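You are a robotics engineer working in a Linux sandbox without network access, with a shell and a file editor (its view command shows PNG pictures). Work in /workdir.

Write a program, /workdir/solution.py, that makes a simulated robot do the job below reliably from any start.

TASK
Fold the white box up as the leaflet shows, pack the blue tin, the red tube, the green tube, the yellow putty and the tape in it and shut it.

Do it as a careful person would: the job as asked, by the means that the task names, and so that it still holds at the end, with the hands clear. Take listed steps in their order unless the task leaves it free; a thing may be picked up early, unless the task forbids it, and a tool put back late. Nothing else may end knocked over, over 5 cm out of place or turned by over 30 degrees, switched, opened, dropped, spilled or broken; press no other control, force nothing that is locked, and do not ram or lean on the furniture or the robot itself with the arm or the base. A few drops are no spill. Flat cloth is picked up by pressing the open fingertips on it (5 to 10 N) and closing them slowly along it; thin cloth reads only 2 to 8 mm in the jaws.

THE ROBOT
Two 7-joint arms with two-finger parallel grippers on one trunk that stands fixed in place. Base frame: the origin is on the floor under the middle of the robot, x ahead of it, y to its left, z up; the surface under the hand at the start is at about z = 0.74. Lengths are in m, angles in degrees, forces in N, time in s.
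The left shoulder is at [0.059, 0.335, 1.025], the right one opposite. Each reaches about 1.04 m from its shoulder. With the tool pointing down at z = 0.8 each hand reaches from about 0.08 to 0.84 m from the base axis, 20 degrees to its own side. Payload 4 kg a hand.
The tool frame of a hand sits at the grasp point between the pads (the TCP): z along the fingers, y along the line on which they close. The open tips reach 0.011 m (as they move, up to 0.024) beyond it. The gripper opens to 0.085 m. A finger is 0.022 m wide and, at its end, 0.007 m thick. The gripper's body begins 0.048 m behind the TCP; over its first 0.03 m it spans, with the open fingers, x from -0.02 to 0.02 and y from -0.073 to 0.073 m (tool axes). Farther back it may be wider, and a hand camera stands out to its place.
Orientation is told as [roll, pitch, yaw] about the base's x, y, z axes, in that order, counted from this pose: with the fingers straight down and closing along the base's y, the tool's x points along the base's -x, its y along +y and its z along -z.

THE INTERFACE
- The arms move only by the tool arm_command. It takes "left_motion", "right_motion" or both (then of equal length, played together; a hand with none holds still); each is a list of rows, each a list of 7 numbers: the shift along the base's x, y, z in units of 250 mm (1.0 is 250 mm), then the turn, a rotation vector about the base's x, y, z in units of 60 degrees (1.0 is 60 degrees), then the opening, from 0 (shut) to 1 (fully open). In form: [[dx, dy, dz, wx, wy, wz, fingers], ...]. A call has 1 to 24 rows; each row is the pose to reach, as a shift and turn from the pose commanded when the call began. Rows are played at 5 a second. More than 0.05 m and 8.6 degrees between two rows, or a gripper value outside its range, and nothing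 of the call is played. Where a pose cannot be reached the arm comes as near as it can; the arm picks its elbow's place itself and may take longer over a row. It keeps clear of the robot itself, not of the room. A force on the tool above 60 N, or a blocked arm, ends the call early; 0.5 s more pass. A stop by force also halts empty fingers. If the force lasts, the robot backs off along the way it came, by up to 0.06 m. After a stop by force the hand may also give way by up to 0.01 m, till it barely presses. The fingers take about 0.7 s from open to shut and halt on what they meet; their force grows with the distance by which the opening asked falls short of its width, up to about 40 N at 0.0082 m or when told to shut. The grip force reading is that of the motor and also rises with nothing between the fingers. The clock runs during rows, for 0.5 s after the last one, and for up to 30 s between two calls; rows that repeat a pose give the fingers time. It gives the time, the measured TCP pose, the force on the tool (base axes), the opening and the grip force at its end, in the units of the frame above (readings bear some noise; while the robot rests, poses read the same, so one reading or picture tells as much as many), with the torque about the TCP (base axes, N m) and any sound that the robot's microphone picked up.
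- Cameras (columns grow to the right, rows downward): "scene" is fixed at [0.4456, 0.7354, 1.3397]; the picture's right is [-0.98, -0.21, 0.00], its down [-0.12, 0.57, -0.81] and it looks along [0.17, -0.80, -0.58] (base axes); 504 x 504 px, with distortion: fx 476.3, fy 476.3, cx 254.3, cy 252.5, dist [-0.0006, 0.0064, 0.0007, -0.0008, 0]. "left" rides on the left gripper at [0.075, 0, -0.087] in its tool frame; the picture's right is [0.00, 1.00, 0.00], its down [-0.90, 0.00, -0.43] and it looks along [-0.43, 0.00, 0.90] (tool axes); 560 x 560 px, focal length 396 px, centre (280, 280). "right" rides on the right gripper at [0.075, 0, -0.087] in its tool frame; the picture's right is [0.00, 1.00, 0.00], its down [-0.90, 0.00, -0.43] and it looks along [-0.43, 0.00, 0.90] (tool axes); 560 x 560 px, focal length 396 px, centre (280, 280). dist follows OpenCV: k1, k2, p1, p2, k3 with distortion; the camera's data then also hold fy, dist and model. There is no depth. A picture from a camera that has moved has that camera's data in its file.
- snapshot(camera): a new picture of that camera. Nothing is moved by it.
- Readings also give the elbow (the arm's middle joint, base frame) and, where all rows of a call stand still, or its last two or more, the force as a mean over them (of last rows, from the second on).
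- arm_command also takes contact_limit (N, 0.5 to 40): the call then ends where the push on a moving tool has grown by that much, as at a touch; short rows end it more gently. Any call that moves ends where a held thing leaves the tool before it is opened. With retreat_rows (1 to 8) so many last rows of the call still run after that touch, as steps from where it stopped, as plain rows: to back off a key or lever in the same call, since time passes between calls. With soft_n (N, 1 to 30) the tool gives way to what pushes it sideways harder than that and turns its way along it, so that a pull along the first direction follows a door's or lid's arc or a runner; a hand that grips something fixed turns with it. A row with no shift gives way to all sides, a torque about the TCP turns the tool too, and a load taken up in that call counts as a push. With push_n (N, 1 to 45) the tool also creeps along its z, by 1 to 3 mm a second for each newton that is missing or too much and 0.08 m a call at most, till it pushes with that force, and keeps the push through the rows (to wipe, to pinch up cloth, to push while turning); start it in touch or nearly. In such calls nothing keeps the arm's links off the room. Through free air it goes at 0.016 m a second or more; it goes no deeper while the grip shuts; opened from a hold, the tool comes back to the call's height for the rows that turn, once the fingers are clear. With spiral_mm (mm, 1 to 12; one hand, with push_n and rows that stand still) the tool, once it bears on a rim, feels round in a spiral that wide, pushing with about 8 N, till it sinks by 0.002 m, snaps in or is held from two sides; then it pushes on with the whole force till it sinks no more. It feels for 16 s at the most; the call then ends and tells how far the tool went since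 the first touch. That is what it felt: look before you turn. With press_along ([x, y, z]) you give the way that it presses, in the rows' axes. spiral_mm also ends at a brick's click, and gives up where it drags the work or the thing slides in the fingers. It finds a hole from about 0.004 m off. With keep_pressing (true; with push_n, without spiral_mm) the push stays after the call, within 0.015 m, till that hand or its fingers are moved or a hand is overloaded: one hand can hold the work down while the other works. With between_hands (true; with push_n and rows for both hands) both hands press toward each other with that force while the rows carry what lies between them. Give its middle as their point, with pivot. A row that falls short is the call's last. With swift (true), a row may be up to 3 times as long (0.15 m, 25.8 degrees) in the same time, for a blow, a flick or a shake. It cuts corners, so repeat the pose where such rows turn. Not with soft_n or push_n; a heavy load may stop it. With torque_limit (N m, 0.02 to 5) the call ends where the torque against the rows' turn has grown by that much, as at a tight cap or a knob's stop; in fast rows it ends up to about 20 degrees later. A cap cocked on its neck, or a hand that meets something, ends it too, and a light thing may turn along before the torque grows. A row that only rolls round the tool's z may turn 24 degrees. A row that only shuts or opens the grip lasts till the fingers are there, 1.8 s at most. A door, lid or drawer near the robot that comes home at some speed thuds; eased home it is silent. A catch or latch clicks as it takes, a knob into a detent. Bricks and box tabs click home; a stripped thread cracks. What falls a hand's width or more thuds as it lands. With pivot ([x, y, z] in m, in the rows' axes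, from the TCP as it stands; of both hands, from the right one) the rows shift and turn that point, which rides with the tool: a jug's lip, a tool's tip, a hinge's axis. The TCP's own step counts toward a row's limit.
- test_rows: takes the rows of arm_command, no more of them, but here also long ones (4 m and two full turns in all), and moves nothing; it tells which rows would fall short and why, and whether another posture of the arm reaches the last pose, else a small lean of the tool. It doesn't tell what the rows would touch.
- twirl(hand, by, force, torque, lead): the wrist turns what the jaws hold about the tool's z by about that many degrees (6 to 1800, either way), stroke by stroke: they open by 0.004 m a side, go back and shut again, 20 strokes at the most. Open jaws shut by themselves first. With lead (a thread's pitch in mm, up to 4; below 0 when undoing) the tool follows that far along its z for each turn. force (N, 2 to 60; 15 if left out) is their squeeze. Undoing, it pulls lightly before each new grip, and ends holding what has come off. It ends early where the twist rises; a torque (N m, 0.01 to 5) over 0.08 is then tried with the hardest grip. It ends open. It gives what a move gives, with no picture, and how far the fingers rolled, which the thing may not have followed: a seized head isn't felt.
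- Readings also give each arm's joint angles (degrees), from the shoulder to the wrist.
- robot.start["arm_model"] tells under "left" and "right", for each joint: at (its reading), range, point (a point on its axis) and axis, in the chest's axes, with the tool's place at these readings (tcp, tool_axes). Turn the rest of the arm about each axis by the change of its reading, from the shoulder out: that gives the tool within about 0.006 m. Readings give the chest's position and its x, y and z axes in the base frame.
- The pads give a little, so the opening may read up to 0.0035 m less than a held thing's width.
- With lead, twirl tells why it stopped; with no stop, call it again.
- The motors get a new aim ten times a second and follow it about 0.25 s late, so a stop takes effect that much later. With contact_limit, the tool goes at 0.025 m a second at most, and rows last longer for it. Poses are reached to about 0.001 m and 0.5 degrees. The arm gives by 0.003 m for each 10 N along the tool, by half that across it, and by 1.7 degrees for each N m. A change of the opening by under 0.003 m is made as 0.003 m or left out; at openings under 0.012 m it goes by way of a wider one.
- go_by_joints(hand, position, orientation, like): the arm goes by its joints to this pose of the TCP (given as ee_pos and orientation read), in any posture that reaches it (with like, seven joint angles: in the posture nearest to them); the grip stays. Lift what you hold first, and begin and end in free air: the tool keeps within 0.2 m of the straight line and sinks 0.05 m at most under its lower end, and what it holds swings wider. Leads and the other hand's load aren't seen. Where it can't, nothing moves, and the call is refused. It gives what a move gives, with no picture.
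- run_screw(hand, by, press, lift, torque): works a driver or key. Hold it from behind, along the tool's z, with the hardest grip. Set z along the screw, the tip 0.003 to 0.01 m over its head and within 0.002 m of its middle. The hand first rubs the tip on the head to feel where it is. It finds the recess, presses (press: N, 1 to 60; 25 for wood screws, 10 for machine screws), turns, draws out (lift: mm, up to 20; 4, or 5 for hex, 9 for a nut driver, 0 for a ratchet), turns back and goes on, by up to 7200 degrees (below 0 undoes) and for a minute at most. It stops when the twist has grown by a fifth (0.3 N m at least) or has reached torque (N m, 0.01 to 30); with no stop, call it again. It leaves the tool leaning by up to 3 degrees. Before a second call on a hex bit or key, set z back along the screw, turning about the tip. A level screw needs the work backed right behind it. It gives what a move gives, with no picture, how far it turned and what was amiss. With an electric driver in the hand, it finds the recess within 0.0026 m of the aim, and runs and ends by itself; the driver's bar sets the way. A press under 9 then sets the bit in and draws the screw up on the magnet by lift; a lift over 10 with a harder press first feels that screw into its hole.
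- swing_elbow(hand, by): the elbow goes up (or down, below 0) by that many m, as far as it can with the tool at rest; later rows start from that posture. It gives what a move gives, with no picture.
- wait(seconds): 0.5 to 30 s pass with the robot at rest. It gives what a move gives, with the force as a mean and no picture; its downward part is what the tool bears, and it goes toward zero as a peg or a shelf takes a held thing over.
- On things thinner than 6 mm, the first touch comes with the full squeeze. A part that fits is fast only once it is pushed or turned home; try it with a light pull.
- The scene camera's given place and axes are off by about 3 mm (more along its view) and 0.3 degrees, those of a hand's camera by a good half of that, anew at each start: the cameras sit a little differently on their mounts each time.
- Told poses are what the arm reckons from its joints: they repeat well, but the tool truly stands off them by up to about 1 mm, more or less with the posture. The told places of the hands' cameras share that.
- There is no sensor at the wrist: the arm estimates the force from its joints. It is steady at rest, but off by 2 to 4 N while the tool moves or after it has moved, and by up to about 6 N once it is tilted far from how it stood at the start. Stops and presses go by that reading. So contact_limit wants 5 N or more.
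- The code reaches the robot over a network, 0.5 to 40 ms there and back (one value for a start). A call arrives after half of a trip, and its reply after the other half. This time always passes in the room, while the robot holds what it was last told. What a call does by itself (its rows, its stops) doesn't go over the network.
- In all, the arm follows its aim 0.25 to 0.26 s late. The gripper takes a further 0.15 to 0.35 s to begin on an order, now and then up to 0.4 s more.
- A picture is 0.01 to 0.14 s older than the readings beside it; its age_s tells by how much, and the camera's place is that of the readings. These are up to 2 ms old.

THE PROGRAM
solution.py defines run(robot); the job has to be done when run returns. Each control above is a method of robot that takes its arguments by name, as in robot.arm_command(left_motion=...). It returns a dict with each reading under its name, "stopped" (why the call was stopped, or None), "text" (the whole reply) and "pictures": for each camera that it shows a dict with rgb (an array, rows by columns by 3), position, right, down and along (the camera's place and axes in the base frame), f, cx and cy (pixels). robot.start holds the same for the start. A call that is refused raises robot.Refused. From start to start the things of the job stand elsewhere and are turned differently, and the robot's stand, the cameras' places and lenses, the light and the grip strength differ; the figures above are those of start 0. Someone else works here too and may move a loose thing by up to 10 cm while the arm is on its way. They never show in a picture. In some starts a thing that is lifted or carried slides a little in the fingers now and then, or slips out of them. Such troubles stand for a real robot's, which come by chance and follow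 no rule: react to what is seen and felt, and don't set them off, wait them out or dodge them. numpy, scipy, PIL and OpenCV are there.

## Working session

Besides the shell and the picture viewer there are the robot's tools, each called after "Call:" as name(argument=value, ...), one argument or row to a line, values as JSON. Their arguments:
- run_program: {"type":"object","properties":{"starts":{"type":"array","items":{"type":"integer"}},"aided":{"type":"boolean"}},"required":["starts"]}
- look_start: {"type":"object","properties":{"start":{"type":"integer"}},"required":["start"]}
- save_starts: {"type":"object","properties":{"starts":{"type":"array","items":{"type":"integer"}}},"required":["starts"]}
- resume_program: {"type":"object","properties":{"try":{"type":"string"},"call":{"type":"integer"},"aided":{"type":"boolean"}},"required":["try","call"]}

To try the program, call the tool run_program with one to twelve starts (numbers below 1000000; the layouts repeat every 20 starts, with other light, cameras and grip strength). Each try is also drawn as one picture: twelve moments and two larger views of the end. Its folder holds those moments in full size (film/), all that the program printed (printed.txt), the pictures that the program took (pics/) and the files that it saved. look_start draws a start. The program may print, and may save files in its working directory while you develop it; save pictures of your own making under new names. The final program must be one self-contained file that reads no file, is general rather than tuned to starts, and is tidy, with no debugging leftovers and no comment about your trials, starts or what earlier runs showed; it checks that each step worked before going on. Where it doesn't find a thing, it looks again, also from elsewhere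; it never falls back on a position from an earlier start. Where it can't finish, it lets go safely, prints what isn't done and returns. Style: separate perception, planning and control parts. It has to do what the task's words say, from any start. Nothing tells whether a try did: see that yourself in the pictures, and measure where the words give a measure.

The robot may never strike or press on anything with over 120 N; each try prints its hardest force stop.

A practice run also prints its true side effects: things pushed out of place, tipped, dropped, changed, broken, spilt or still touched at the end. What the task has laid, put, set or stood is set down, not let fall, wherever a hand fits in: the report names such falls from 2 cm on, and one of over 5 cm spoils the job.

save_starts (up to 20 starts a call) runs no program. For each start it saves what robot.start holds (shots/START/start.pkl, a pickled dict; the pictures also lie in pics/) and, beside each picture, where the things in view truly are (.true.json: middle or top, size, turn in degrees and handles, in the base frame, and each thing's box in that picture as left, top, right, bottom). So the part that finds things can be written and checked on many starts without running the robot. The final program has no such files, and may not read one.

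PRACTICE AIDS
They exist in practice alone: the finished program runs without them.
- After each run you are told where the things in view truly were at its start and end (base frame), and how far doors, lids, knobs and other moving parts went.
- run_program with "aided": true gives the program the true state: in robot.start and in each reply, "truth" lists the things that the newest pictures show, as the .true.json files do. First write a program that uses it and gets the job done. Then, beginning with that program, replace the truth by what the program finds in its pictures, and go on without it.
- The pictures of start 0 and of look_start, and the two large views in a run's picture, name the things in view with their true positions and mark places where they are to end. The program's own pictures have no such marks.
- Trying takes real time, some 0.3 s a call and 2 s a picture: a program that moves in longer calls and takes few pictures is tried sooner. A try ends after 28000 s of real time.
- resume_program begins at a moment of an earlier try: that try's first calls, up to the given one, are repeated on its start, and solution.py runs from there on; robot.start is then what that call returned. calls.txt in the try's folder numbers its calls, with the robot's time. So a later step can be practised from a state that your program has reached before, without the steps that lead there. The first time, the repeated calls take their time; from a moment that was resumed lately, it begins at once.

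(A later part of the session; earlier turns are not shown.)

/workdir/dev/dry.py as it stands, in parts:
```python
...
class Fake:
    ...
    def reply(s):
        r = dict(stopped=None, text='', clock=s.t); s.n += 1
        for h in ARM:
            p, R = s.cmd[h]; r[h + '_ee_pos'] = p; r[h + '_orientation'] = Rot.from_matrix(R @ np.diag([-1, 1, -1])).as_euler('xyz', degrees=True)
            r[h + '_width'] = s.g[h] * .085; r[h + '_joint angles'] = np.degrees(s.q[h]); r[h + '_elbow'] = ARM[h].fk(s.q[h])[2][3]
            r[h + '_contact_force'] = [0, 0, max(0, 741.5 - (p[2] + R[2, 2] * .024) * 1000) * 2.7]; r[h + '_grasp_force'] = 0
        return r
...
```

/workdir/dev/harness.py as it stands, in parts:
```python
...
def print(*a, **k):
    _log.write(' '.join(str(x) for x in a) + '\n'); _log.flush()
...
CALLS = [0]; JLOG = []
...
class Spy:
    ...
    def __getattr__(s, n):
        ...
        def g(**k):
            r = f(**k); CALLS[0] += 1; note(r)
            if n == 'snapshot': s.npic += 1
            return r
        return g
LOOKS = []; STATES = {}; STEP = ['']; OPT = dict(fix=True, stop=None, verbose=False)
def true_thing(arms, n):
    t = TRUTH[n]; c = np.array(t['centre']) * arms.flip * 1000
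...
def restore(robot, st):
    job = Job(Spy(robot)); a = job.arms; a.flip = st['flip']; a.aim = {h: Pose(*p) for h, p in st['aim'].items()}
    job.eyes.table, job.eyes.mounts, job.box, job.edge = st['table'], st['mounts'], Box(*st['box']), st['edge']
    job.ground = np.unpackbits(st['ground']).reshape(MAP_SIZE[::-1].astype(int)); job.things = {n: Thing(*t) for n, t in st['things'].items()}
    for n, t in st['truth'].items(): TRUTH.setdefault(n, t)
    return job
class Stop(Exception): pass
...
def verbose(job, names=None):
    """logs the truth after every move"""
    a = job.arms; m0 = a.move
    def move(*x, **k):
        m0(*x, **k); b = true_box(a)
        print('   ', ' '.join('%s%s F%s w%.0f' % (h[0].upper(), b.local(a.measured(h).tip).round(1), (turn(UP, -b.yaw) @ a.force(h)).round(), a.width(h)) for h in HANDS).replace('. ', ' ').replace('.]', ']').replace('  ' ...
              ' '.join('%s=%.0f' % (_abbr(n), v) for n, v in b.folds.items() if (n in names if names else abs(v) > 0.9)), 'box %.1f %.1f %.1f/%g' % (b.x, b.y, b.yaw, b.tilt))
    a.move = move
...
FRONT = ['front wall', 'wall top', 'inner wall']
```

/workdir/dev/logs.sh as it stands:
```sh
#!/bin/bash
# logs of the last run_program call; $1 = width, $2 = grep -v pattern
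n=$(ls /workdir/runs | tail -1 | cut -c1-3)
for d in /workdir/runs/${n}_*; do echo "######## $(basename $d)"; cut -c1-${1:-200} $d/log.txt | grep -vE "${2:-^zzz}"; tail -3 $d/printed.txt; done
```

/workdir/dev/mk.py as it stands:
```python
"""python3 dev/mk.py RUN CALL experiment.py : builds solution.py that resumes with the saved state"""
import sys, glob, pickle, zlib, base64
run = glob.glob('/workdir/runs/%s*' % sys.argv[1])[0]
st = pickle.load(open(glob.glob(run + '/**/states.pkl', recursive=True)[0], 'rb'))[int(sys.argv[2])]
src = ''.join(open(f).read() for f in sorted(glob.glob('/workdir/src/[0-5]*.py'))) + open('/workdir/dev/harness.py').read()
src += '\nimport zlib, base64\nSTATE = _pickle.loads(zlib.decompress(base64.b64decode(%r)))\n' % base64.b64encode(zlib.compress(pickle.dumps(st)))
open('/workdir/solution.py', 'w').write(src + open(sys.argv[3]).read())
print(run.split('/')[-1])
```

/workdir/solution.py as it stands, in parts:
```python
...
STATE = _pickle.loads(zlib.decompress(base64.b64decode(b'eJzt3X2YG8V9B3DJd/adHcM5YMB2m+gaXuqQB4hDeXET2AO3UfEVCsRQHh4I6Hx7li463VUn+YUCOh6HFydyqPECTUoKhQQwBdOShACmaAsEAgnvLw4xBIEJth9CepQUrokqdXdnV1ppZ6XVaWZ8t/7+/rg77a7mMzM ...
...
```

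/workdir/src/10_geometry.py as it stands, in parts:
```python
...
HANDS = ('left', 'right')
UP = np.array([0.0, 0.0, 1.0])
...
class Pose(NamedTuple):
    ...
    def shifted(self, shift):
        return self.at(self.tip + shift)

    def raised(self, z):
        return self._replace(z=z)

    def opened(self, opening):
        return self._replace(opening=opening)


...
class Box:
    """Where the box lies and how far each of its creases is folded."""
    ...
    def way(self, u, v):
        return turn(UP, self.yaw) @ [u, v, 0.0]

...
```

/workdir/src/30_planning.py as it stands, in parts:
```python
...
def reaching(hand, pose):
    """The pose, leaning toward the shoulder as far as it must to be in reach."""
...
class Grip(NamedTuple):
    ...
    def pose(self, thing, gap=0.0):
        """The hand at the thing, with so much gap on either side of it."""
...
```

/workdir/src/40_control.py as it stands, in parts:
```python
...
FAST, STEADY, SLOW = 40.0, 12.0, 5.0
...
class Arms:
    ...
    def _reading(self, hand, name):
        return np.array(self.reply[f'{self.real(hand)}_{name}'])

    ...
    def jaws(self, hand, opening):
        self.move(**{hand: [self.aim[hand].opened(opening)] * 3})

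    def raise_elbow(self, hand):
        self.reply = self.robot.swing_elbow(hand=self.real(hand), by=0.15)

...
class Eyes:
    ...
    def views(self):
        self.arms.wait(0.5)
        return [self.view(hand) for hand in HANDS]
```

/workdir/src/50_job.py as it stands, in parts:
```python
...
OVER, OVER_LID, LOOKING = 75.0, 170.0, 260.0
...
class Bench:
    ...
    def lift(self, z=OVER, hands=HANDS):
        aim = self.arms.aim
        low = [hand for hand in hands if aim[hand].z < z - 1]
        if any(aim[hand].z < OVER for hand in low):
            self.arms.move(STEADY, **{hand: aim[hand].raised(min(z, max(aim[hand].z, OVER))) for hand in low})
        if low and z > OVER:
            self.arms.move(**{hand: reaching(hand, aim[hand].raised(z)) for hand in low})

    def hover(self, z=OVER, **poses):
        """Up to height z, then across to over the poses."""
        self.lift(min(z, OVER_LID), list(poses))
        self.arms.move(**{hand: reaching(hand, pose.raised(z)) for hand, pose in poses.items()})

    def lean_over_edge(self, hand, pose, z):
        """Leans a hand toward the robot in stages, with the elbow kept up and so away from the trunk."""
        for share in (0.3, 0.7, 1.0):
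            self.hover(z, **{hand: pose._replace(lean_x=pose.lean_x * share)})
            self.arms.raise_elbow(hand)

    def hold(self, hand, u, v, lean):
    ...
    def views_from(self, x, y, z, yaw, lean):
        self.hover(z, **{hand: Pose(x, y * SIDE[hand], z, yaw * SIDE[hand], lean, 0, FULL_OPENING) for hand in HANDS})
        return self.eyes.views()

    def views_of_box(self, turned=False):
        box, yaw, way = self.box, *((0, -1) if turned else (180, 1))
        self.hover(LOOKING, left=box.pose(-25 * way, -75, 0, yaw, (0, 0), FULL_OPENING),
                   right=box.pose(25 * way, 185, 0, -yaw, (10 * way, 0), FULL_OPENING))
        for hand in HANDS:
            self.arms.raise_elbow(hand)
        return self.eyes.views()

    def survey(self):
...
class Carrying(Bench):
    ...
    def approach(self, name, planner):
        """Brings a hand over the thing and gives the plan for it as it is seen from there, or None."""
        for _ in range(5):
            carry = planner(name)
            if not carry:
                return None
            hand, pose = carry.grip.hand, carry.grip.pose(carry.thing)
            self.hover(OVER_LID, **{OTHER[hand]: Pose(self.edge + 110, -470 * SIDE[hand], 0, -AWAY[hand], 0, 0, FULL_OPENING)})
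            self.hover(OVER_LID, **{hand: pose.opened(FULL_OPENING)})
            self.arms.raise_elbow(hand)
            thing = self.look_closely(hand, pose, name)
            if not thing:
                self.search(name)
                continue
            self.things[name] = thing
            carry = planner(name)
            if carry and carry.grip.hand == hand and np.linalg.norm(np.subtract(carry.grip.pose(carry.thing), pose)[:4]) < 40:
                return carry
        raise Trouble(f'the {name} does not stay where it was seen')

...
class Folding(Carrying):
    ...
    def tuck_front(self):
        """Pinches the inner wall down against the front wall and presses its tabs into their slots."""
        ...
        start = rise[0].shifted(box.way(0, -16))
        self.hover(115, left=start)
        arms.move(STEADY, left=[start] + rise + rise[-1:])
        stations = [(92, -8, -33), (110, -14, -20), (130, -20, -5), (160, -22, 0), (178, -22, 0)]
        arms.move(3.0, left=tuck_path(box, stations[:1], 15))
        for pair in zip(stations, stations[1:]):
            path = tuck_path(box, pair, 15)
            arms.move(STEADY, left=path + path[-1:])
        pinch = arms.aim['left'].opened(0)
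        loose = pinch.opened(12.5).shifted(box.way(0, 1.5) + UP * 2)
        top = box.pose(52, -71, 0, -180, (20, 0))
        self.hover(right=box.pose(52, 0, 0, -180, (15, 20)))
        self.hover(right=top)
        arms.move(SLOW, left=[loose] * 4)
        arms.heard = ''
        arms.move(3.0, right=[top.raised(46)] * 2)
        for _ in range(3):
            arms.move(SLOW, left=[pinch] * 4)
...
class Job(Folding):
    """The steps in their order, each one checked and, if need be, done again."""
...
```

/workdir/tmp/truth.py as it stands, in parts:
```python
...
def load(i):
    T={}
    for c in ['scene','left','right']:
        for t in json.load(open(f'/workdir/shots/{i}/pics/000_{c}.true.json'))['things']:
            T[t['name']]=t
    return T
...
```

```bash
cd /workdir && grep -l click runs/*/log.txt runs/*/printed.txt; for r in $(grep -l click runs/0[123]*/log.txt | head -8); do echo "## $r"; grep -B7 -A3 click $r | cut -c1-170 | head -14; done; python3 - <<'E'
import pickle,glob
s=pickle.load(open(glob.glob('/workdir/shots/2/start.pkl')[0],'rb'))
for h in ('left','right'):
    m=s['arm_model'][h]; print(h,[ (j['range']) for j in m['joints']] if 'joints' in m else m)
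print([t for t in s.get('truth',[])][:1])
E
```

```text
runs/029_start9/log.txt
runs/030_start9/log.txt
runs/035_start9/log.txt
runs/036_start9/log.txt
runs/037_start9/log.txt
runs/038_start14/log.txt
## runs/029_start9/log.txt
begin          L[-42 -72 24] F[2 0 9] R[ 53 -71 73] F[ 1 0 -1] FRONT=90 TOP=57 INNER=122 NS=88 NFE=90 NBE=84 FS=88 FFE=90 FBE=82 box 365.0 17.7 179.2/0 t=434
loose 13.2     L[-42 -70 22] F[-2 0 1] R[ 53 -70 73] F[ 1 1 -1] FRONT=90 TOP=51 INNER=119 NS=88 NFE=90 NBE=84 FS=88 FFE=90 FBE=82 box 364.8 18.6 179.4/0 t=436
press 10 w13.2 L[-42 -70 22] F[-2 -1 0] R[ 52 -70 57] F[ 2 2 13] FRONT=90 TOP=55 INNER=115 NS=88 NFE=90 NBE=84 FS=88 FFE=90 FBE=82 box 365.0 19.0 179.0/1 t=438
press 20 w13.2 L[-43 -71 22] F[-3 -2 -1] R[ 51 -71 55] F[ 3 4 18] FRONT=89 TOP=72 INNER=100 BACK=-1 NS=88 NFE=90 NBE=84 FS=88 FFE=90 FBE=82 box 364.0 18.0 179.0/1 t=439
press 30 w13.5 L[-43 -71 21] F[-3 -2 -0] R[ 51 -72 55] F[ 4 6 24] FRONT=89 TOP=76 INNER=96 BACK=-1 NS=88 NFE=90 NBE=84 FS=88 FFE=90 FBE=82 box 364.0 18.0 179.0/2 t=440
press 40 w14.0 L[-43 -72 22] F[-3 -3 1] R[ 51 -73 55] F[ 5 7 32] FRONT=89 TOP=76 INNER=96 BACK=-1 NS=88 NFE=90 NBE=84 FS=88 FFE=90 FBE=82 box 364.0 18.0 179.0/2 t=441
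pinch 8.4      L[-43 -73 21] F[-4 -1 1] R[ 51 -71 54] F[ 5 8 32] FRONT=90 TOP=78 INNER=102 BACK=-1 NS=89 NFE=90 NBE=84 FS=89 FFE=90 FBE=82 box 364.0 18.0 179.0/1 t=443
   !! heard: click, click
loose          L[-41 -74 21] F[-1 -2 -0] R[ 52 -73 52] F[ 4 3 24] FRONT=90 TOP=90 INNER=91 BACK=-3 NS=89 NFE=90 NBE=84 FS=89 FFE=90 FBE=82 box 364.0 18.0 178.0/6 t=444
off            L[-41 -73 21] F[-0 -0 0] R[ 51 -69 75] F[ 2 0 -4] FRONT=89 TOP=88 INNER=91 NS=89 NFE=90 NBE=84 FS=89 FFE=90 FBE=82 box 363.8 18.0 178.1/0 t=446
open           L[-42 -73 21] F[-0 -0 0] R[ 51 -69 75] F[ 2 0 -4] FRONT=89 TOP=88 INNER=91 NS=89 NFE=90 NBE=84 FS=89 FFE=90 FBE=82 box 363.8 18.0 178.1/0 t=447
## runs/030_start9/log.txt
begin          L[-42 -73 24] F[ 2 -1 9] R[ 0 31 3] F[ 4 2 18] FRONT=90 TOP=57 INNER=123 NS=88 NFE=90 NBE=84 FS=88 FFE=90 FBE=82 box 364.7 17.7 179.0/0 t=428
== seat_tabs call 0
press          L[-43 -72 21] F[-2 -4 1] R[ 51 -72 55] F[ 5 7 34] FRONT=89 TOP=75 INNER=98 BACK=-2 NS=88 NFE=90 NBE=84 FS=88 FFE=90 FBE=82 box 364.0 19.0 179.0/3 t=438
   !! heard: click, click
clicks 2       L[-43 -76 21] F[ 0 -3 -1] R[ 51 -75 52] F[ 1 3 25] FRONT=90 TOP=92 INNER=89 BACK=-3 NS=89 NFE=90 NBE=84 FS=89 FFE=90 FBE=82 box 360.0 16.0 176.0/9 t=441
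== look call 9
== shift_tray call 9
shifted        L[-43 -72 71] F[ 1 -0 -1] R[ 43 281 68] F[ 0 -2 -2] FRONT=89 TOP=88 INNER=91 FLAP=16 NS=89 NFE=90 NBE=84 NW=34 FS=89 FFE=90 FBE=82 box 370.2 100.4 180.3/0 
## runs/035_start9/log.txt
  look true 97 15 180.2/0 err [ 2.  -1.   0.2] TOP=-1 INNER=17(31) FLAP=18(29) NS=86 NFE=-9(0) NBE=-9(0) NW=34 FS=85 FFE=-1 FBE=-1 FW=22(0) t=388
== fold_ears call 216
  look true 98 15 180.3/0 err [ 1.5 -0.9  0.1] TOP=-1 INNER=18(31) FLAP=18(29) NS=83 NFE=84 NBE=82 NW=34 FS=81 FFE=84 FBE=83 FW=22(0) t=503
== roll_front call 256
   !! stopped in row 5 (left hand): the held thing left the tool; the commanded pose is now the measured one
== tuck_front call 274
   !! stopped in row 6 (left hand): the held thing left the tool; the commanded pose is now the measured one
   !! heard: click, click
  look true 97 13 178.9/0 err [ 1.1  0.4 -0.1] FRONT=89 TOP=84(90) INNER=95 FLAP=19(29) NS=89 NFE=90 NBE=82 NW=34 FS=89 FFE=90 FBE=83 FW=22(0) t=574
== shift_tray call 298
  look true 107 86 179.9/0 err [1.6 1.  0.4] FRONT=90 TOP=82(90) INNER=97(90) FLAP=19(29) NS=89 NFE=90 NBE=82 NW=34 FS=89 FFE=90 FBE=83 FW=22(0) t=589
## runs/036_start9/log.txt
    L[-43.6 -72.1 23.8] F[-1 -3 8] w8 R[-2.3 30.5 2.9] F[ 3 0 20] w0 FRONT=90 TOP=54 INNER=123 box 348.3 15.6 180.2/0
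    L[-43.4 -72.3 22.8] F[-1 -3 6] w8 R[-0.6 31.7 74.5] F[ 0 -0 -2] w0 FRONT=90 TOP=57 INNER=122 box 348.4 15.6 180.2/0
    L[-43.2 -72.5 22.2] F[-1 -2 5] w8 R[51 1.4 73 ] F[2 0 0] w0 FRONT=90 TOP=58 INNER=122 box 348.4 15.1 180.2/0
    L[-43.3 -72.5 22.1] F[-1 -2 5] w8 R[ 51.4 -69.9 72.8] F[ 1 0 -0] w0 FRONT=90 TOP=58 INNER=121 box 348.3 14.9 180.2/0
    L[-43.3 -70.3 21.9] F[-0 -1 -0] w13 R[ 51.6 -69.1 72.7] F[ 1 1 -0] w0 FRONT=90 TOP=51 INNER=119 box 348.5 15.3 180.2/0
    L[-42.7 -71.6 21.9] F[-1 -4 -1] w13 R[ 52.2 -70.3 55 ] F[ 4 5 24] w0 FRONT=89 TOP=75 INNER=98 box 349.0 15.0 180.0/2
    L[-43.7 -72.4 21.4] F[-1 -3 2] w8 R[ 51.2 -69.2 55 ] F[ 4 6 24] w0 FRONT=90 TOP=73 INNER=107 box 348.0 15.0 180.0/1
   !! heard: click, click
    L[-42.3 -73.3 22.1] F[-1 -2 -1] w12 R[ 51.1 -71.7 53.1] F[ 2 4 18] w0 FRONT=90 TOP=85 INNER=94 box 347.0 13.0 179.0/4
    L[-42.8 -72.1 22.5] F[-0 -1 -0] w12 R[ 52.2 -70.8 73.5] F[ 1 0 -3] w0 FRONT=89 TOP=85 INNER=94 box 347.5 13.6 179.5/0
    L[-42.7 -73.1 22.6] F[ 0 -0 -0] w12 R[ 11.3 200.7 73.5] F[ 1 -1 -1] w0 FRONT=89 TOP=85 INNER=94 box 346.5 13.4 178.6/0
## runs/037_start9/log.txt
    L[-43.4 -72.2 24.1] F[-0 -4 9] w8 R[-2.2 30.6 2.9] F[ 3 0 20] w0 FRONT=90 TOP=55 INNER=123 box 348.4 15.6 180.2/0
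    L[-43.5 -72.5 23.2] F[-1 -0 7] w8 R[-0.9 30.9 73.7] F[ 1 -1 -2] w0 FRONT=90 TOP=57 INNER=122 box 348.4 14.8 180.2/0
    L[-43.5 -72.5 23.2] F[-0 -1 9] w8 R[52.1 0.8 74.2] F[ 2 -0 -0] w0 FRONT=90 TOP=57 INNER=122 box 348.4 14.6 180.2/0
    L[-43.4 -72.6 23.2] F[-1 -0 8] w8 R[ 52 -70.3 73.7] F[1 1 0] w0 FRONT=90 TOP=57 INNER=122 box 348.5 14.5 180.2/0
    L[-42.8 -70.3 22.5] F[-1 1 2] w13 R[ 51.1 -69.9 73.5] F[1 1 0] w0 FRONT=90 TOP=51 INNER=119 box 348.4 15.1 180.3/0
    L[-44.2 -70.7 22.1] F[-1 -2 1] w13 R[ 49.4 -71 54.8] F[ 2 4 22] w0 FRONT=89 TOP=76 INNER=96 box 348.0 15.0 181.0/1
    L[-43 -72.5 21.6] F[-0 -3 5] w8 R[ 50.6 -69.6 55 ] F[ 2 5 23] w0 FRONT=90 TOP=74 INNER=107 box 348.0 15.0 180.0/1
   !! heard: click, click
    L[-42.9 -72.6 22.2] F[-0 -2 -1] w13 R[ 51 -70.5 53.1] F[ 0 4 19] w0 FRONT=90 TOP=84 INNER=95 box 347.0 14.0 179.0/3
    L[-43.1 -72.3 22.4] F[-0 -2 -1] w13 R[ 50.9 -70.3 52.6] F[ 1 4 27] w0 FRONT=90 TOP=86 INNER=95 box 347.0 14.0 179.0/3
    L[-43.7 -71.6 22.5] F[ 0 -0 -0] w13 R[ 50.9 -67.4 73.9] F[ 0 1 -2] w0 FRONT=89 TOP=84 INNER=95 box 347.2 14.2 179.5/0
## runs/038_start14/log.txt
== fold_sides call 358
  look true 97 14 179.7/0 err [1.2 0.1 0.1] TOP=-1 INNER=18(31) FLAP=17(29) NS=86 NFE=-8(0) NBE=-8(0) NW=34 FS=85 FFE=-1 FBE=-1 FW=22(0) t=629
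== fold_ears call 391
  look true 97 14 179.8/0 err [ 1.2 -0.1  0. ] TOP=-1 INNER=18(31) FLAP=17(29) NS=83 NFE=84 NBE=84 NW=33 FS=82 FFE=83 FBE=84 FW=23(0) t=742
== roll_front call 431
   !! stopped in row 5 (left hand): the held thing left the tool; the commanded pose is now the measured one
== tuck_front call 449
   !! heard: click, click
  look true 97 15 179.2/0 err [ 0.3  1.2 -0.2] FRONT=89 TOP=84(90) INNER=95(90) FLAP=18(29) NS=89 NFE=90 NBE=84 NW=33 FS=89 FFE=90 FBE=84 FW=23(0) t=812
== shift_tray call 474
  look true 107 85 179.8/0 err [1.6 1.7 0.1] FRONT=90 TOP=82(90) INNER=97(90) FLAP=18(29) NS=89 NFE=90 NBE=84 NW=33 FS=89 FFE=90 FBE=83 FW=23(0) t=828
left {'at': [14.24, 23.18, -25.38, 82.23, 10.13, 76.64, 139.94], 'range': [[-175.0, 175.0], [-126.0, 126.0], [-175.0, 175.0], [2.0, 145.0], [-175.0, 175.0], [-117.0, 117.0], [-175.0, 175.0]], 'point': [[0.06, 0.33, -0.1284], [0.0613, 0.3352, 0.0], [0.1432, 0.321, 0.1934], [0.2196, 0.2957, 0.3879], [0.371, 0.16, 0.3414], [0.4497, 0.0934, 0.3173], [0.4503, 0.0933, 0.1498]], 'axis': [[0.0, 0.0, -1.0], [0.246, 0.9693, 0.0], [0.3815, -0.0968, 0.9193], [0.6041, 0.7788, -0.1687], [0.7448, -0.6271, -0.2281], [0.6446, 0.7646, 0.0026], [0.004, 0.0, -1.0]], 'slides': [False, False, False, False, False, False, False], 'tcp': [0.4509, 0.0933, 0.0078], 'tool_axes': [[-1.0, 0.0013, -0.004], [0.0013, 1.0, 0.0001], [0.004, 0.0, -1.0]]}
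right {'at': [-26.83, 31.13, -64.04, 84.26, 28.03, 81.86, 142.09], 'range': [[-175.0, 175.0], [-126.0, 126.0], [-175.0, 175.0], [2.0, 145.0], [-175.0, 175.0], [-117.0, 117.0], [-175.0, 175.0]], 'point': [[0.06, -0.33, -0.1284], [0.0576, -0.3348, 0.0], [0.1518, -0.3896, 0.1801], [0.2457, -0.434, 0.3631], [0.4057, -0.3028, 0.337], [0.4885, -0.2384, 0.3222], [0.4887, -0.2381, 0.1547]], 'axis': [[0.0, 0.0, 1.0], [0.4513, 0.8924, 0.0], [-0.4614, 0.2333, -0.856], [-0.4892, 0.7379, 0.4649], [-0.7825, -0.6068, 0.1397], [-0.6129, 0.7902, -0.0006], [-0.0019, -0.0007, 1.0]], 'slides': [False, False, False, False, False, False, False], 'tcp': [0.489, -0.238, 0.0127], 'tool_axes': [[-1.0, 0.002, -0.0019], [0.002, 1.0, 0.0007], [0.0019, 0.0007, -1.0]]}
[]
```

```bash
cd /workdir && cat dev/kin.py; python3 - <<'E'
import json,glob
for f in glob.glob('/workdir/shots/2/pics/*.true.json')[:1]:
    d=json.load(open(f)); 
    for t in (d if isinstance(d,list) else d.get('things',d)):
        if any(k in t['name'] for k in ('inner','wall top','front wall')): print(t)
E
```

```text
import numpy as np, pickle
from scipy.spatial.transform import Rotation as Rot
_m = pickle.load(open('/workdir/shots/9/start.pkl', 'rb'))['arm_model']
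CH = np.array([0, 0, 1.0248])
def _rot(a, t):
    K = np.array([[0, -a[2], a[1]], [a[2], 0, -a[0]], [-a[1], a[0], 0]]); return np.eye(3) + np.sin(t) * K + (1 - np.cos(t)) * K @ K
class Arm:
    def __init__(s, h):
        m = _m[h]; s.at = np.radians(m['at']); s.P = np.array(m['point']) + CH; s.A = np.array(m['axis']); s.A /= np.linalg.norm(s.A, axis=1)[:, None]
        s.tcp = np.array(m['tcp']) + CH; s.R = Rot.from_matrix(np.array(m['tool_axes']).T).as_matrix(); s.lim = np.radians(m['range'])
    def fk(s, q):
        R = np.eye(3); t = np.zeros(3); P = []; A = []
        for i in range(7):
            P.append(R @ s.P[i] + t); A.append(R @ s.A[i])
            r = _rot(s.A[i], q[i] - s.at[i]); t = t + R @ (s.P[i] - r @ s.P[i]); R = R @ r
        return R @ s.tcp + t, R @ s.R, np.array(P), np.array(A)
    def ik(s, q, p, R, W=np.ones(7), pull=0.0, home=None, it=6):
        for k in range(it):
            x, r, P, A = s.fk(q)
            e = np.r_[p - x, Rot.from_matrix(R @ r.T).as_rotvec()]
            if np.abs(e).max() < 1e-4 and k: break
            J = np.vstack([np.cross(A, x - P).T, A.T]); w = W.copy()
            for _ in range(3):
                Jp = (J * w).T @ np.linalg.inv((J * w) @ J.T + 1e-5 * np.eye(6)); dq = Jp @ e
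                if k == 0 and pull: dq = dq + (np.eye(7) - Jp @ J) @ (home - q) * pull
                bad = ((q + dq < s.lim[:, 0]) | (q + dq > s.lim[:, 1])) & (w > 1e-6)
                if not bad.any(): break
                w = np.where(bad, 1e-7, w)
            q = np.clip(q + dq * min(1, 0.2 / max(np.abs(dq).max(), 1e-9)), s.lim[:, 0], s.lim[:, 1])
        x, r, P, A = s.fk(q)
        return q, np.linalg.norm(p - x) * 1000 + np.degrees(Rot.from_matrix(R @ r.T).magnitude())
ARM = {h: Arm(h) for h in ('left', 'right')}
def target(pose):
    lean = Rot.from_rotvec([-pose[5], pose[4], 0], degrees=True).as_matrix(); R = lean @ _rot([0, 0, 1], np.radians(pose[3])) @ np.diag([-1., 1, -1])
    return (np.array(pose[:3]) + [0, 0, 740] - R[:, 2] * 24) / 1000, R
if __name__ == '__main__':
    import glob
    np.set_printoptions(precision=0, suppress=True, linewidth=200)
    L = pickle.load(open(glob.glob('/workdir/runs/019*/**/jlog.pkl', recursive=True)[0], 'rb'))
    for h in ('left',):
        for i in range(1, 33):
            q = np.radians(L[i - 1][1][h])
            for pose in L[i][0].get(h, []): q, err = ARM[h].ik(q, *target(pose))
            print(L[i][1][h], np.degrees(q) - L[i][1][h], '%.1f' % err)
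{'name': 'white box inner wall', 'centre': [0.39, -0.189, 0.741], 'handles': [[0.39, -0.205, 0.741]], 'moves': 'turns', 'axis': [-1.0, 0.01, 0.0], 'pivot': [0.39, -0.165, 0.741], 'now': -0.0, 'shut_open': [90.0, 0.0], 'box': [292, 215, 370, 243]}
{'name': 'white box wall top', 'centre': [0.39, -0.162, 0.741], 'moves': 'turns', 'axis': [-1.0, 0.01, 0.0], 'pivot': [0.39, -0.159, 0.741], 'now': -0.0, 'shut_open': [90.0, 0.0], 'box': [291, 226, 366, 244]}
{'name': 'white box front wall', 'centre': [0.391, -0.135, 0.741], 'moves': 'turns', 'axis': [-1.0, 0.01, 0.0], 'pivot': [0.391, -0.111, 0.741], 'now': -0.0, 'shut_open': [90.0, 0.0], 'box': [282, 227, 368, 258]}
```

```bash
cd /workdir && python3 - <<'E'
p='src/50_job.py'; s=open(p).read()
s=s.replace('''        """Up to height z, then across to over the poses."""
        self.lift(min(z, OVER_LID), list(poses))
        self.arms.move(**{hand: reaching(hand, pose.raised(z)) for hand, pose in poses.items()})
''','''        """Up to height z, then across to over the poses.  The elbows are kept up, clear of the joints' ends."""
        self.lift(min(z, OVER_LID), list(poses))
        self.arms.move(**{hand: reaching(hand, pose.raised(z)) for hand, pose in poses.items()})
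        for hand in poses:
            self.arms.raise_elbow(hand)
''')
s=s.replace('''            self.hover(z, **{hand: pose._replace(lean_x=pose.lean_x * share)})
            self.arms.raise_elbow(hand)
''','''            self.hover(z, **{hand: pose._replace(lean_x=pose.lean_x * share)})
''')
s=s.replace('''        for hand in HANDS:
            self.arms.raise_elbow(hand)
        return self.eyes.views()
''','''        return self.eyes.views()
''')
s=s.replace('''            self.arms.raise_elbow(hand)
            thing = self.look_closely''','''            thing = self.look_closely''')
s=s.replace('''        pinch = arms.aim['left'].opened(0)
''','''        self.seat_tabs()

    def seat_tabs(self):
        box, arms = self.box, self.arms
        pinch = arms.aim['left'].opened(0)
''')
open(p,'w').write(s)
E
cat >> dev/harness.py <<'E'
def joints(job, hand='right'):
    m0 = job.arms.move
    def mv(*a, **k):
        try: m0(*a, **k)
        finally:
            if hand in k: print('      j', np.array(job.arms._reading(hand, 'joint angles')).round(), job.arms._reading(hand, 'elbow') * 1000, job.arms.reply['clock'])
    job.arms.move = mv
E
cat > dev/e4.py <<'E'

def seat(self):
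    box, arms = self.box, self.arms
    pinch = arms.aim['left'].opened(0)
    loose = pinch.opened(12.5).shifted(box.way(0, 1.5) + UP * 2)
    snug = pinch.opened(9.3).shifted(box.way(0, 0.8) + UP * 2)
    top = box.pose(52, -71, 0, -180, (20, 0))
    self.hover(right=box.pose(52, 0, 0, -180, (15, 20)))
    self.hover(right=top)
    arms.move(SLOW, left=[loose] * 4)
    arms.move(SLOW, left=[snug] * 4)
    for z in (52, 49, 46, 43):
        arms.move(3.0, right=[top.raised(z)] * 2)
    self.lift(hands=['right'])
    self.hover(right=box.pose(0, 200, 0, -180))
    arms.jaws('left', 25)
Job.seat_tabs = seat
def run(robot):
    job = restore(robot, STATE); verbose(job, FRONT); joints(job)
    job.arms.raise_elbow('right')
    try: job.tuck_front()
    except Trouble: pass
E
python3 dev/mk.py 038_start2 259 dev/e4.py
```

```text
038_start2
```

Call:
resume_program(
  try="038_start2",
  call=259,
  aided=true,
)

```text
start 2: the program ran to its end; ended at 563 s after 23 calls; force stops 0; side effects: kit box front is still touched; kit box inner is still touched; picture: runs/042_start2/film.png
truly, at the start (base frame, m): white box middle [0.392, -0.035, 0.741], turned -1.0 degrees; blue tin middle [0.469, 0.357, 0.749], turned -51.0 degrees; white box inside top [0.392, -0.034, 0.742], turned -1.0 degrees; red tube middle [0.319, 0.32, 0.748], turned 2.0 degrees; green tube middle [0.426, -0.308, 0.748], turned 13.0 degrees; yellow putty middle [0.531, -0.31, 0.748], turned 142.0 degrees; tape middle [0.615, -0.345, 0.749], turned 118.0 degrees; white box right back ear middle [0.498, 0.063, 0.741], turned to 0.0 degrees (shut 90.0, open 0.0); white box back wall middle [0.393, 0.065, 0.741], turned to -0.0 degrees (shut 90.0, open 0.0); white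 box right lid wing middle [0.49, 0.163, 0.741], turned to 0.0 degrees (shut 90.0, open 0.0); white box lid middle [0.394, 0.16, 0.741], turned to 0.0 degrees (shut 90.0, open 0.0); white box right front ear middle [0.496, -0.138, 0.741], turned to -0.0 degrees (shut 90.0, open 0.0); white box inner wall middle [0.39, -0.189, 0.741], turned to -0.0 degrees (shut 90.0, open 0.0); white box wall top middle [0.39, -0.162, 0.741], turned to -0.0 degrees (shut 90.0, open 0.0); white box right side middle [0.498, -0.036, 0.741], turned to -0.0 degrees (shut 90.0, open 0.0); white box front wall middle [0.391, -0.135, 0.741], turned to -0.0 degrees (shut 90.0, open 0.0)
truly, at the end (base frame, m): white box middle [0.348, -0.014, 0.741], turned 0.0 degrees; blue tin middle [0.469, 0.357, 0.749], turned -51.0 degrees; white box inside top [0.348, -0.013, 0.742], turned 0.0 degrees; red tube middle [0.321, 0.357, 0.748], turned 0.0 degrees; tape middle [0.615, -0.345, 0.749], turned 118.0 degrees; white box right front ear middle [0.4, -0.087, 0.766], turned to 89.6 degrees (shut 90.0, open 0.0); white box wall top middle [0.348, -0.087, 0.791], turned to 67.5 degrees (shut 90.0, open 0.0); white box inner wall middle [0.348, -0.084, 0.768], turned to 112.5 degrees (shut 90.0, open 0.0); white box front wall middle [0.348, -0.09, 0.766], turned to 90.0 degrees (shut 90.0, open 0.0); white box right side middle [0.43, -0.015, 0.766], turned to 88.6 degrees (shut 90.0, open 0.0); white box left front ear middle [0.295, -0.087, 0.766], turned to 89.6 degrees (shut 90.0, open 0.0); white box lid middle [0.349, 0.181, 0.741], turned to -0.0 degrees (shut 90.0, open 0.0); white box back wall middle [0.349, 0.086, 0.741], turned to 0.0 degrees (shut 90.0, open 0.0); white box left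 back ear middle [0.293, 0.062, 0.766], turned to 83.7 degrees (shut 90.0, open 0.0); white box right back ear middle [0.404, 0.062, 0.766], turned to 82.2 degrees (shut 90.0, open 0.0); white box left lid wing middle [0.257, 0.185, 0.752], turned to 34.4 degrees (shut 90.0, open 0.0)
truly, parts that move: white box right back ear turns from 90 (shut) to 0 (open) degrees: 0 at the start, 0 to 82.3 on the way, 82.2 at the end; white box back wall turns from 90 (shut) to 0 (open) degrees: -0 at the start, -0 to 0.3 on the way, 0 at the end; white box right lid wing turns from 90 (shut) to 0 (open) degrees: 0 at the start, 0 to 0 on the way, 0 at the end; white box lid turns from 90 (shut) to 0 (open) degrees: 0 at the start, 0 to 0 on the way, -0 at the end; white box right front ear turns from 90 (shut) to 0 (open) degrees: -0 at the start, -0 to 94.1 on the way, 89.6 at the end; white box inner wall turns from 90 (shut) to 0 (open) degrees: -0 at the start, -0 to 123.3 on the way, 112.5 at the end; white box wall top turns from 90 (shut) to 0 (open) degrees: -0 at the start, -0 to 72 on the way, 67.5 at the end; white box right side turns from 90 (shut) to 0 (open) degrees: -0 at the start, -0 to 88.6 on the way, 88.6 at the end
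```

```bash
cd /workdir && dev/logs.sh 200 | tail -n +8
```

```text
    L[-42.1 -68.3 27.9] F[ 2 -6 12] w17 R[-2 31.9 2.1] F[ 1 2 24] w0 FRONT=90 TOP=44 INNER=116 box 347.6 16.9 180.3/0
    L[-42.1 -72.6 24.7] F[ 3 -7 13] w8 R[-2 31.9 2.1] F[ 1 2 24] w0 FRONT=91 TOP=56 INNER=123 box 347.6 16.8 180.3/0
    L[-41.7 -72.3 24.3] F[ 1 -3 10] w8 R[-0 31.8 75.1] F[-0 -1 0] w0 FRONT=90 TOP=58 INNER=122 box 348.2 14.8 180.1/0
      j [-144.  -33. -157.  125.  -73.   48.   47.] [ 237.7  179.9 1375.3] 546.1
    L[-41.7 -72.3 24.3] F[ 1 -3 10] w8 R[51.9 1.8 74.9] F[-1 0 0] w0 FRONT=90 TOP=58 INNER=122 box 348.2 14.8 180.1/0
      j [-105.  -26. -149.  136. -105.   15.   53.] [  89.9  146.8 1403.1] 547.5
    L[-41.7 -72.4 24.1] F[ 1 -2 10] w8 R[ 53.1 -68.7 74.7] F[-0 -0 -1] w0 FRONT=90 TOP=58 INNER=121 box 348.3 14.5 180.0/0
      j [-102.  -34. -168.  108. -158.  -33.   94.] [  89.9   94.  1373.2] 551.1
    L[-41.2 -70 21.9] F[1 0 2] w14 R[ 52.7 -69.1 74.7] F[ 0 -0 -0] w0 FRONT=90 TOP=51 INNER=118 box 348.4 15.6 180.1/0
    L[-40.9 -72.1 21.7] F[1 0 1] w9 R[ 52.6 -69.9 74.7] F[ 0 -0 -0] w0 FRONT=90 TOP=55 INNER=123 box 348.4 14.8 180.2/0
    L[-40.9 -72.3 21.6] F[ 0 -0 1] w8 R[ 52.2 -70 54.9] F[1 1 6] w0 FRONT=90 TOP=56 INNER=122 box 348.4 14.8 180.1/0
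      j [-101.  -36. -168.  109. -157.  -30.   92.] [  90.    79.8 1362. ] 557.3
    L[-40.9 -72.4 21.6] F[ 0 -1 1] w8 R[ 52.2 -70.3 54.5] F[ 2 2 12] w0 FRONT=90 TOP=57 INNER=121 box 348.3 14.8 180.1/0
      j [-101.  -36. -167.  109. -157.  -30.   92.] [  90.    79.8 1362. ] 558.2
    L[-42.4 -72.6 21.5] F[-0 -1 1] w8 R[ 51 -72.6 54.2] F[ 2 3 17] w0 FRONT=90 TOP=61 INNER=119 box 348.0 14.0 181.0/1
      j [-101.  -37. -167.  109. -157.  -30.   92.] [  90.    79.1 1362.2] 559.2
    L[-41.1 -73.2 21.5] F[-0 -1 1] w8 R[ 52.1 -71.4 53.4] F[ 2 4 21] w0 FRONT=90 TOP=72 INNER=108 box 348.0 14.0 180.0/1
      j [-101.  -37. -167.  109. -157.  -29.   92.] [  90.    79.1 1362.2] 560.1
    L[-41.1 -72.5 21.9] F[1 0 1] w8 R[ 53.1 -69 74.7] F[-0 1 -2] w0 FRONT=90 TOP=68 INNER=112 box 348.1 14.4 180.1/0
      j [-102.  -34. -168.  108. -158.  -33.   93.] [  89.9   94.8 1373. ] 561.3
   !! left hand out of reach, approached as far as the arm can: row 7 (row 7: joint 3, 5 at its end (1 is at the shoulder); short by 0.04 m and 5.0 degrees)
      j [-145.  -22. -177.  127. -174.  -28.  144.] [ 177.2  226.2 1416. ] 563.3
  TROUBLE in tuck_front : a pose is out of reach call 22 {'left': array([389.8,  85.8,  22.4, 180.7,  22. ,   0.3,   9.3]), 'right': array([ 342.6, -149.4,   74.8, -179.1,   -4.6,    1.6,    0. ])}
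```

```bash
cd /workdir && python3 - <<'E'
p='src/50_job.py'; s=open(p).read()
old=s[s.index("        self.hover(right=box.pose(52, 0, 0, -180, (15, 20)))"):s.index("        self.lift(hands=['right'])\n        self.hover(right=box.pose(0, 200")]
new='''        self.hover(right=box.pose(30, 45, 0, -180))
        self.hover(right=box.pose(52, -20, 0, -180, (14, 0)))
        self.hover(right=top)
        arms.move(SLOW, left=[loose] * 4)
        arms.heard = ''
        for z in (45, 42, 40, 38):
            arms.move(3.0, right=[top.raised(z)] * 2)
            arms.move(SLOW, left=[pinch] * 4)
            arms.move(SLOW, left=[loose] * 4)
            if 'click' in arms.heard:
                break
'''
s=s.replace(old,new)
s=s.replace('''        self.hover(right=box.pose(0, 200, 0, -180))
        arms.jaws''','''        self.hover(right=box.pose(52, 0, 0, -180, (10, 0)))
        self.hover(right=box.pose(0, 160, 0, -180))
        arms.jaws''')
open(p,'w').write(s)
p='dev/harness.py'; s=open(p).read()
s=s.replace('''            if n == 'snapshot': s.npic += 1
''','''            if n == 'snapshot': s.npic += 1
            elif 'left_joint angles' in r:
                JLOG.append((CALLS[0], n, STEP[0], r['clock'], r['left_joint angles'], r['right_joint angles'], r['left_ee_pos'], r['right_ee_pos'], r['left_orientation'], r['right_orientation']))
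                if len(JLOG) % 10 == 0: _pickle.dump(JLOG, open('jlog.pkl', 'wb'))
''')
open(p,'w').write(s)
E
cat > dev/e4.py <<'E'

def run(robot):
    job = restore(robot, STATE); verbose(job, FRONT); joints(job)
    try: job.tuck_front()
    except Trouble: pass
E
python3 dev/mk.py 038_start2 259 dev/e4.py
```

```text
038_start2
```

Call:
resume_program(
  try="038_start2",
  call=259,
  aided=true,
)

```text
start 2: the program ran to its end; ended at 575 s after 29 calls; force stops 0; side effects: none; picture: runs/043_start2/film.png
truly, at the start (base frame, m): white box middle [0.392, -0.035, 0.741], turned -1.0 degrees; blue tin middle [0.469, 0.357, 0.749], turned -51.0 degrees; white box inside top [0.392, -0.034, 0.742], turned -1.0 degrees; red tube middle [0.319, 0.32, 0.748], turned 2.0 degrees; green tube middle [0.426, -0.308, 0.748], turned 13.0 degrees; yellow putty middle [0.531, -0.31, 0.748], turned 142.0 degrees; tape middle [0.615, -0.345, 0.749], turned 118.0 degrees; white box right back ear middle [0.498, 0.063, 0.741], turned to 0.0 degrees (shut 90.0, open 0.0); white box back wall middle [0.393, 0.065, 0.741], turned to -0.0 degrees (shut 90.0, open 0.0); white box right lid wing middle [0.49, 0.163, 0.741], turned to 0.0 degrees (shut 90.0, open 0.0); white box lid middle [0.394, 0.16, 0.741], turned to 0.0 degrees (shut 90.0, open 0.0); white box right front ear middle [0.496, -0.138, 0.741], turned to -0.0 degrees (shut 90.0, open 0.0); white box inner wall middle [0.39, -0.189, 0.741], turned to -0.0 degrees (shut 90.0, open 0.0); white box wall top middle [0.39, -0.162, 0.741], turned to -0.0 degrees (shut 90.0, open 0.0); white box right side middle [0.498, -0.036, 0.741], turned to -0.0 degrees (shut 90.0, open 0.0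); white box front wall middle [0.391, -0.135, 0.741], turned to -0.0 degrees (shut 90.0, open 0.0)
truly, at the end (base frame, m): white box middle [0.346, -0.012, 0.741], turned 1.0 degrees; blue tin middle [0.469, 0.357, 0.749], turned -51.0 degrees; white box inside top [0.346, -0.011, 0.743], turned 1.0 degrees; red tube middle [0.321, 0.357, 0.748], turned 0.0 degrees; green tube middle [0.426, -0.308, 0.748], turned 13.0 degrees; tape middle [0.615, -0.345, 0.749], turned 118.0 degrees; white box right front ear middle [0.4, -0.084, 0.766], turned to 89.6 degrees (shut 90.0, open 0.0); white box wall top middle [0.347, -0.085, 0.79], turned to 83.0 degrees (shut 90.0, open 0.0); white box inner wall middle [0.347, -0.082, 0.767], turned to 96.1 degrees (shut 90.0, open 0.0); white box front wall middle [0.348, -0.088, 0.766], turned to 89.4 degrees (shut 90.0, open 0.0); white box right side middle [0.428, -0.011, 0.766], turned to 89.0 degrees (shut 90.0, open 0.0); white box lid middle [0.342, 0.183, 0.741], turned to 0.0 degrees (shut 90.0, open 0.0); white box left front ear middle [0.295, -0.086, 0.766], turned to 89.6 degrees (shut 90.0, open 0.0); white box back wall middle [0.344, 0.088, 0.741], turned to -0.0 degrees (shut 90.0, open 0.0); white box right back ear middle [0.4, 0.065, 0.766], turned to 82.1 degrees (shut 90.0, open 0.0); white box left back ear middle [0.289, 0.062, 0.766], turned to 83.7 degrees (shut 90.0, open 0.0)
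truly, parts that move: white box right back ear turns from 90 (shut) to 0 (open) degrees: 0 at the start, 0 to 82.3 on the way, 82.1 at the end; white box back wall turns from 90 (shut) to 0 (open) degrees: -0 at the start, -0 to 0.3 on the way, -0 at the end; white box right lid wing turns from 90 (shut) to 0 (open) degrees: 0 at the start, 0 to 0 on the way, 0 at the end; white box lid turns from 90 (shut) to 0 (open) degrees: 0 at the start, 0 to 0 on the way, 0 at the end; white box right front ear turns from 90 (shut) to 0 (open) degrees: -0 at the start, -0 to 93.3 on the way, 89.6 at the end; white box inner wall turns from 90 (shut) to 0 (open) degrees: -0 at the start, -0 to 122.8 on the way, 96.1 at the end; white box wall top turns from 90 (shut) to 0 (open) degrees: -0 at the start, -0 to 84.4 on the way, 83 at the end; white box right side turns from 90 (shut) to 0 (open) degrees: -0 at the start, -0 to 89 on the way, 89 at the end
```

```bash
cd /workdir && dev/logs.sh 200 | tail -n +9
```

```text
    L[-42.2 -67.7 25.2] F[ 2 -4 6] w17 R[-2 32 1.5] F[ 2 3 25] w0 FRONT=90 TOP=41 INNER=121 box 348.1 16.0 180.1/0
    L[-42.1 -72.1 23.6] F[ 2 -6 10] w8 R[-2.1 32 1.5] F[ 2 3 25] w0 FRONT=90 TOP=56 INNER=123 box 348.1 16.0 180.1/0
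    L[-42.3 -72.4 23.3] F[ 2 -2 10] w8 R[-1.4 30.3 73.7] F[1 1 0] w0 FRONT=90 TOP=58 INNER=122 box 348.2 13.7 180.0/0
      j [-130.  -39. -136.  124.  -78.   62.   50.] [ 218.1  113.3 1348.9] 548.9
    L[-42.4 -72.4 23.2] F[ 1 -2 9] w8 R[28.1 45.9 73.3] F[ 0 -0 1] w0 FRONT=90 TOP=58 INNER=122 box 348.2 13.6 180.0/0
      j [ -95.  -42. -120.  112.  -45.   54.   -2.] [  68.    45.  1334.9] 550.6
    L[-42.3 -72.5 23.1] F[ 1 -1 8] w8 R[ 50.8 -19.1 73.8] F[ 0 0 -0] w0 FRONT=90 TOP=58 INNER=122 box 348.3 13.4 180.1/0
      j [-100.  -31. -156.  113.   -1.   31.  -59.] [  80.9  108.9 1383.1] 553.8
    L[-42.3 -72.5 23.1] F[ 1 -1 8] w8 R[ 51.2 -70.6 73.6] F[ 0 2 -1] w0 FRONT=90 TOP=58 INNER=121 box 348.3 13.4 180.1/0
      j [ -93.  -36. -156.  107.    8.   32.  -74.] [  55.9   80.  1364. ] 556.0
    L[-42.1 -69.8 22.3] F[1 1 3] w14 R[ 50.6 -69.9 73.5] F[ 0 1 -0] w0 FRONT=90 TOP=51 INNER=118 box 347.7 14.2 180.3/0
    L[-42.7 -69.8 22.1] F[ 2 -0 2] w21 R[ 50.2 -74.3 53.8] F[ 4 2 20] w0 FRONT=89 TOP=74 INNER=99 box 348.0 14.0 181.0/4
      j [ -94.  -38. -158.  108.   10.   28.  -76.] [  63.   68. 1355.] 561.9
    L[-42.7 -73.1 22.5] F[ 2 -1 5] w8 R[ 50.1 -71 53.8] F[ 2 5 21] w0 FRONT=90 TOP=72 INNER=108 box 347.0 13.0 180.0/1
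    L[-42.7 -71.3 22 ] F[ 2 -0 0] w13 R[ 50.2 -72.7 52.9] F[ 3 3 18] w0 FRONT=89 TOP=83 INNER=96 box 347.0 13.0 180.0/2
   !! heard: click, click
    L[-41.5 -72.3 22.1] F[ 2 -1 1] w13 R[ 51.4 -72.4 52.8] F[ 3 3 22] w0 FRONT=89 TOP=84 INNER=95 box 347.0 13.0 179.0/3
      j [ -94.  -38. -157.  108.   10.   28.  -77.] [  62.1   68.2 1353.9] 565.4
    L[-41.7 -73.1 21.4] F[ 2 -0 4] w8 R[ 51.2 -70.6 52.8] F[ 2 5 23] w0 FRONT=90 TOP=84 INNER=96 box 347.0 13.0 179.0/1
    L[-42.1 -72.6 22.2] F[ 2 -1 0] w12 R[ 50.2 -72.9 52.8] F[ 3 3 23] w0 FRONT=90 TOP=84 INNER=96 box 346.0 13.0 179.0/4
    L[-42.1 -72.4 22.4] F[2 0 1] w12 R[ 51.2 -70.8 73.3] F[-0 1 -1] w0 FRONT=89 TOP=83 INNER=96 box 346.7 12.6 179.3/0
      j [ -93.  -36. -155.  107.    8.   32.  -74.] [  53.9   79.2 1363. ] 569.2
    L[-42.2 -72.5 22.4] F[2 1 1] w12 R[49.4 0.3 73.9] F[ 0 -0 0] w0 FRONT=89 TOP=83 INNER=96 box 346.4 12.5 179.2/0
      j [-109.  -29. -163.  115.   -0.   31.  -56.] [ 108.9  129.1 1392.1] 570.2
    L[-42.2 -72.8 22.4] F[2 0 2] w12 R[ -6.9 158.8 73.6] F[ 0 -1 0] w0 FRONT=89 TOP=83 INNER=96 box 346.2 12.4 179.1/0
      j [-130.  -26. -152.  122.  -21.   36.   -6.] [ 167.8  176.  1401.7] 572.5
    L[-42.2 -72.9 22.3] F[2 0 1] w25 R[ -7.8 158.6 73.1] F[ 0 -0 0] w0 FRONT=89 TOP=83 INNER=96 box 346.2 12.4 179.1/0
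```

```bash
cd /workdir && sed -i "s/top = box.pose(52, -71, 0, -180, (20, 0))/top = box.pose(52, -71, 0, -180, (20, -12))/" src/50_job.py && cat > dev/e4.py <<'E'

def run(robot):
    job = restore(robot, STATE); verbose(job, FRONT)
    b = job.box; job.box = Box(b.x, b.y + 5.5, b.yaw, b.folds)
    try: job.tuck_front()
    except Trouble: pass
E
python3 dev/mk.py 038_start2 259 dev/e4.py
```

```text
038_start2
```

Call:
resume_program(
  try="038_start2",
  call=259,
  aided=true,
)

```text
start 2: the program ran to its end; ended at 571 s after 28 calls; force stops 0; side effects: none; picture: runs/044_start2/film.png
truly, at the start (base frame, m): white box middle [0.392, -0.035, 0.741], turned -1.0 degrees; blue tin middle [0.469, 0.357, 0.749], turned -51.0 degrees; white box inside top [0.392, -0.034, 0.742], turned -1.0 degrees; red tube middle [0.319, 0.32, 0.748], turned 2.0 degrees; green tube middle [0.426, -0.308, 0.748], turned 13.0 degrees; yellow putty middle [0.531, -0.31, 0.748], turned 142.0 degrees; tape middle [0.615, -0.345, 0.749], turned 118.0 degrees; white box right back ear middle [0.498, 0.063, 0.741], turned to 0.0 degrees (shut 90.0, open 0.0); white box back wall middle [0.393, 0.065, 0.741], turned to -0.0 degrees (shut 90.0, open 0.0); white box right lid wing middle [0.49, 0.163, 0.741], turned to 0.0 degrees (shut 90.0, open 0.0); white box lid middle [0.394, 0.16, 0.741], turned to 0.0 degrees (shut 90.0, open 0.0); white box right front ear middle [0.496, -0.138, 0.741], turned to -0.0 degrees (shut 90.0, open 0.0); white box inner wall middle [0.39, -0.189, 0.741], turned to -0.0 degrees (shut 90.0, open 0.0); white box wall top middle [0.39, -0.162, 0.741], turned to -0.0 degrees (shut 90.0, open 0.0); white box right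 side middle [0.498, -0.036, 0.741], turned to -0.0 degrees (shut 90.0, open 0.0); white box front wall middle [0.391, -0.135, 0.741], turned to -0.0 degrees (shut 90.0, open 0.0)
truly, at the end (base frame, m): white box middle [0.346, -0.02, 0.741], turned 1.0 degrees; blue tin middle [0.469, 0.357, 0.749], turned -51.0 degrees; white box inside top [0.346, -0.019, 0.743], turned 1.0 degrees; red tube middle [0.321, 0.357, 0.748], turned 0.0 degrees; green tube middle [0.426, -0.308, 0.748], turned 13.0 degrees; tape middle [0.615, -0.345, 0.749], turned 118.0 degrees; white box right front ear middle [0.399, -0.092, 0.766], turned to 89.6 degrees (shut 90.0, open 0.0); white box wall top middle [0.347, -0.093, 0.79], turned to 83.1 degrees (shut 90.0, open 0.0); white box inner wall middle [0.347, -0.09, 0.767], turned to 96.0 degrees (shut 90.0, open 0.0); white box front wall middle [0.347, -0.096, 0.766], turned to 89.5 degrees (shut 90.0, open 0.0); white box right side middle [0.427, -0.019, 0.766], turned to 89.0 degrees (shut 90.0, open 0.0); white box left front ear middle [0.295, -0.094, 0.766], turned to 89.6 degrees (shut 90.0, open 0.0); white box lid middle [0.342, 0.175, 0.741], turned to 0.0 degrees (shut 90.0, open 0.0); white box back wall middle [0.344, 0.08, 0.741], turned to -0.0 degrees (shut 90.0, open 0.0); white box right back ear middle [0.4, 0.057, 0.766], turned to 82.2 degrees (shut 90.0, open 0.0); white box left back ear middle [0.289, 0.054, 0.766], turned to 83.7 degrees (shut 90.0, open 0.0)
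truly, parts that move: white box right back ear turns from 90 (shut) to 0 (open) degrees: 0 at the start, 0 to 82.3 on the way, 82.2 at the end; white box back wall turns from 90 (shut) to 0 (open) degrees: -0 at the start, -0 to 0.3 on the way, -0 at the end; white box right lid wing turns from 90 (shut) to 0 (open) degrees: 0 at the start, 0 to 0 on the way, 0 at the end; white box lid turns from 90 (shut) to 0 (open) degrees: 0 at the start, 0 to 0 on the way, 0 at the end; white box right front ear turns from 90 (shut) to 0 (open) degrees: -0 at the start, -0 to 90 on the way, 89.6 at the end; white box inner wall turns from 90 (shut) to 0 (open) degrees: -0 at the start, -0 to 124.5 on the way, 96 at the end; white box wall top turns from 90 (shut) to 0 (open) degrees: -0 at the start, -0 to 84.4 on the way, 83.1 at the end; white box right side turns from 90 (shut) to 0 (open) degrees: -0 at the start, -0 to 89 on the way, 89 at the end
```

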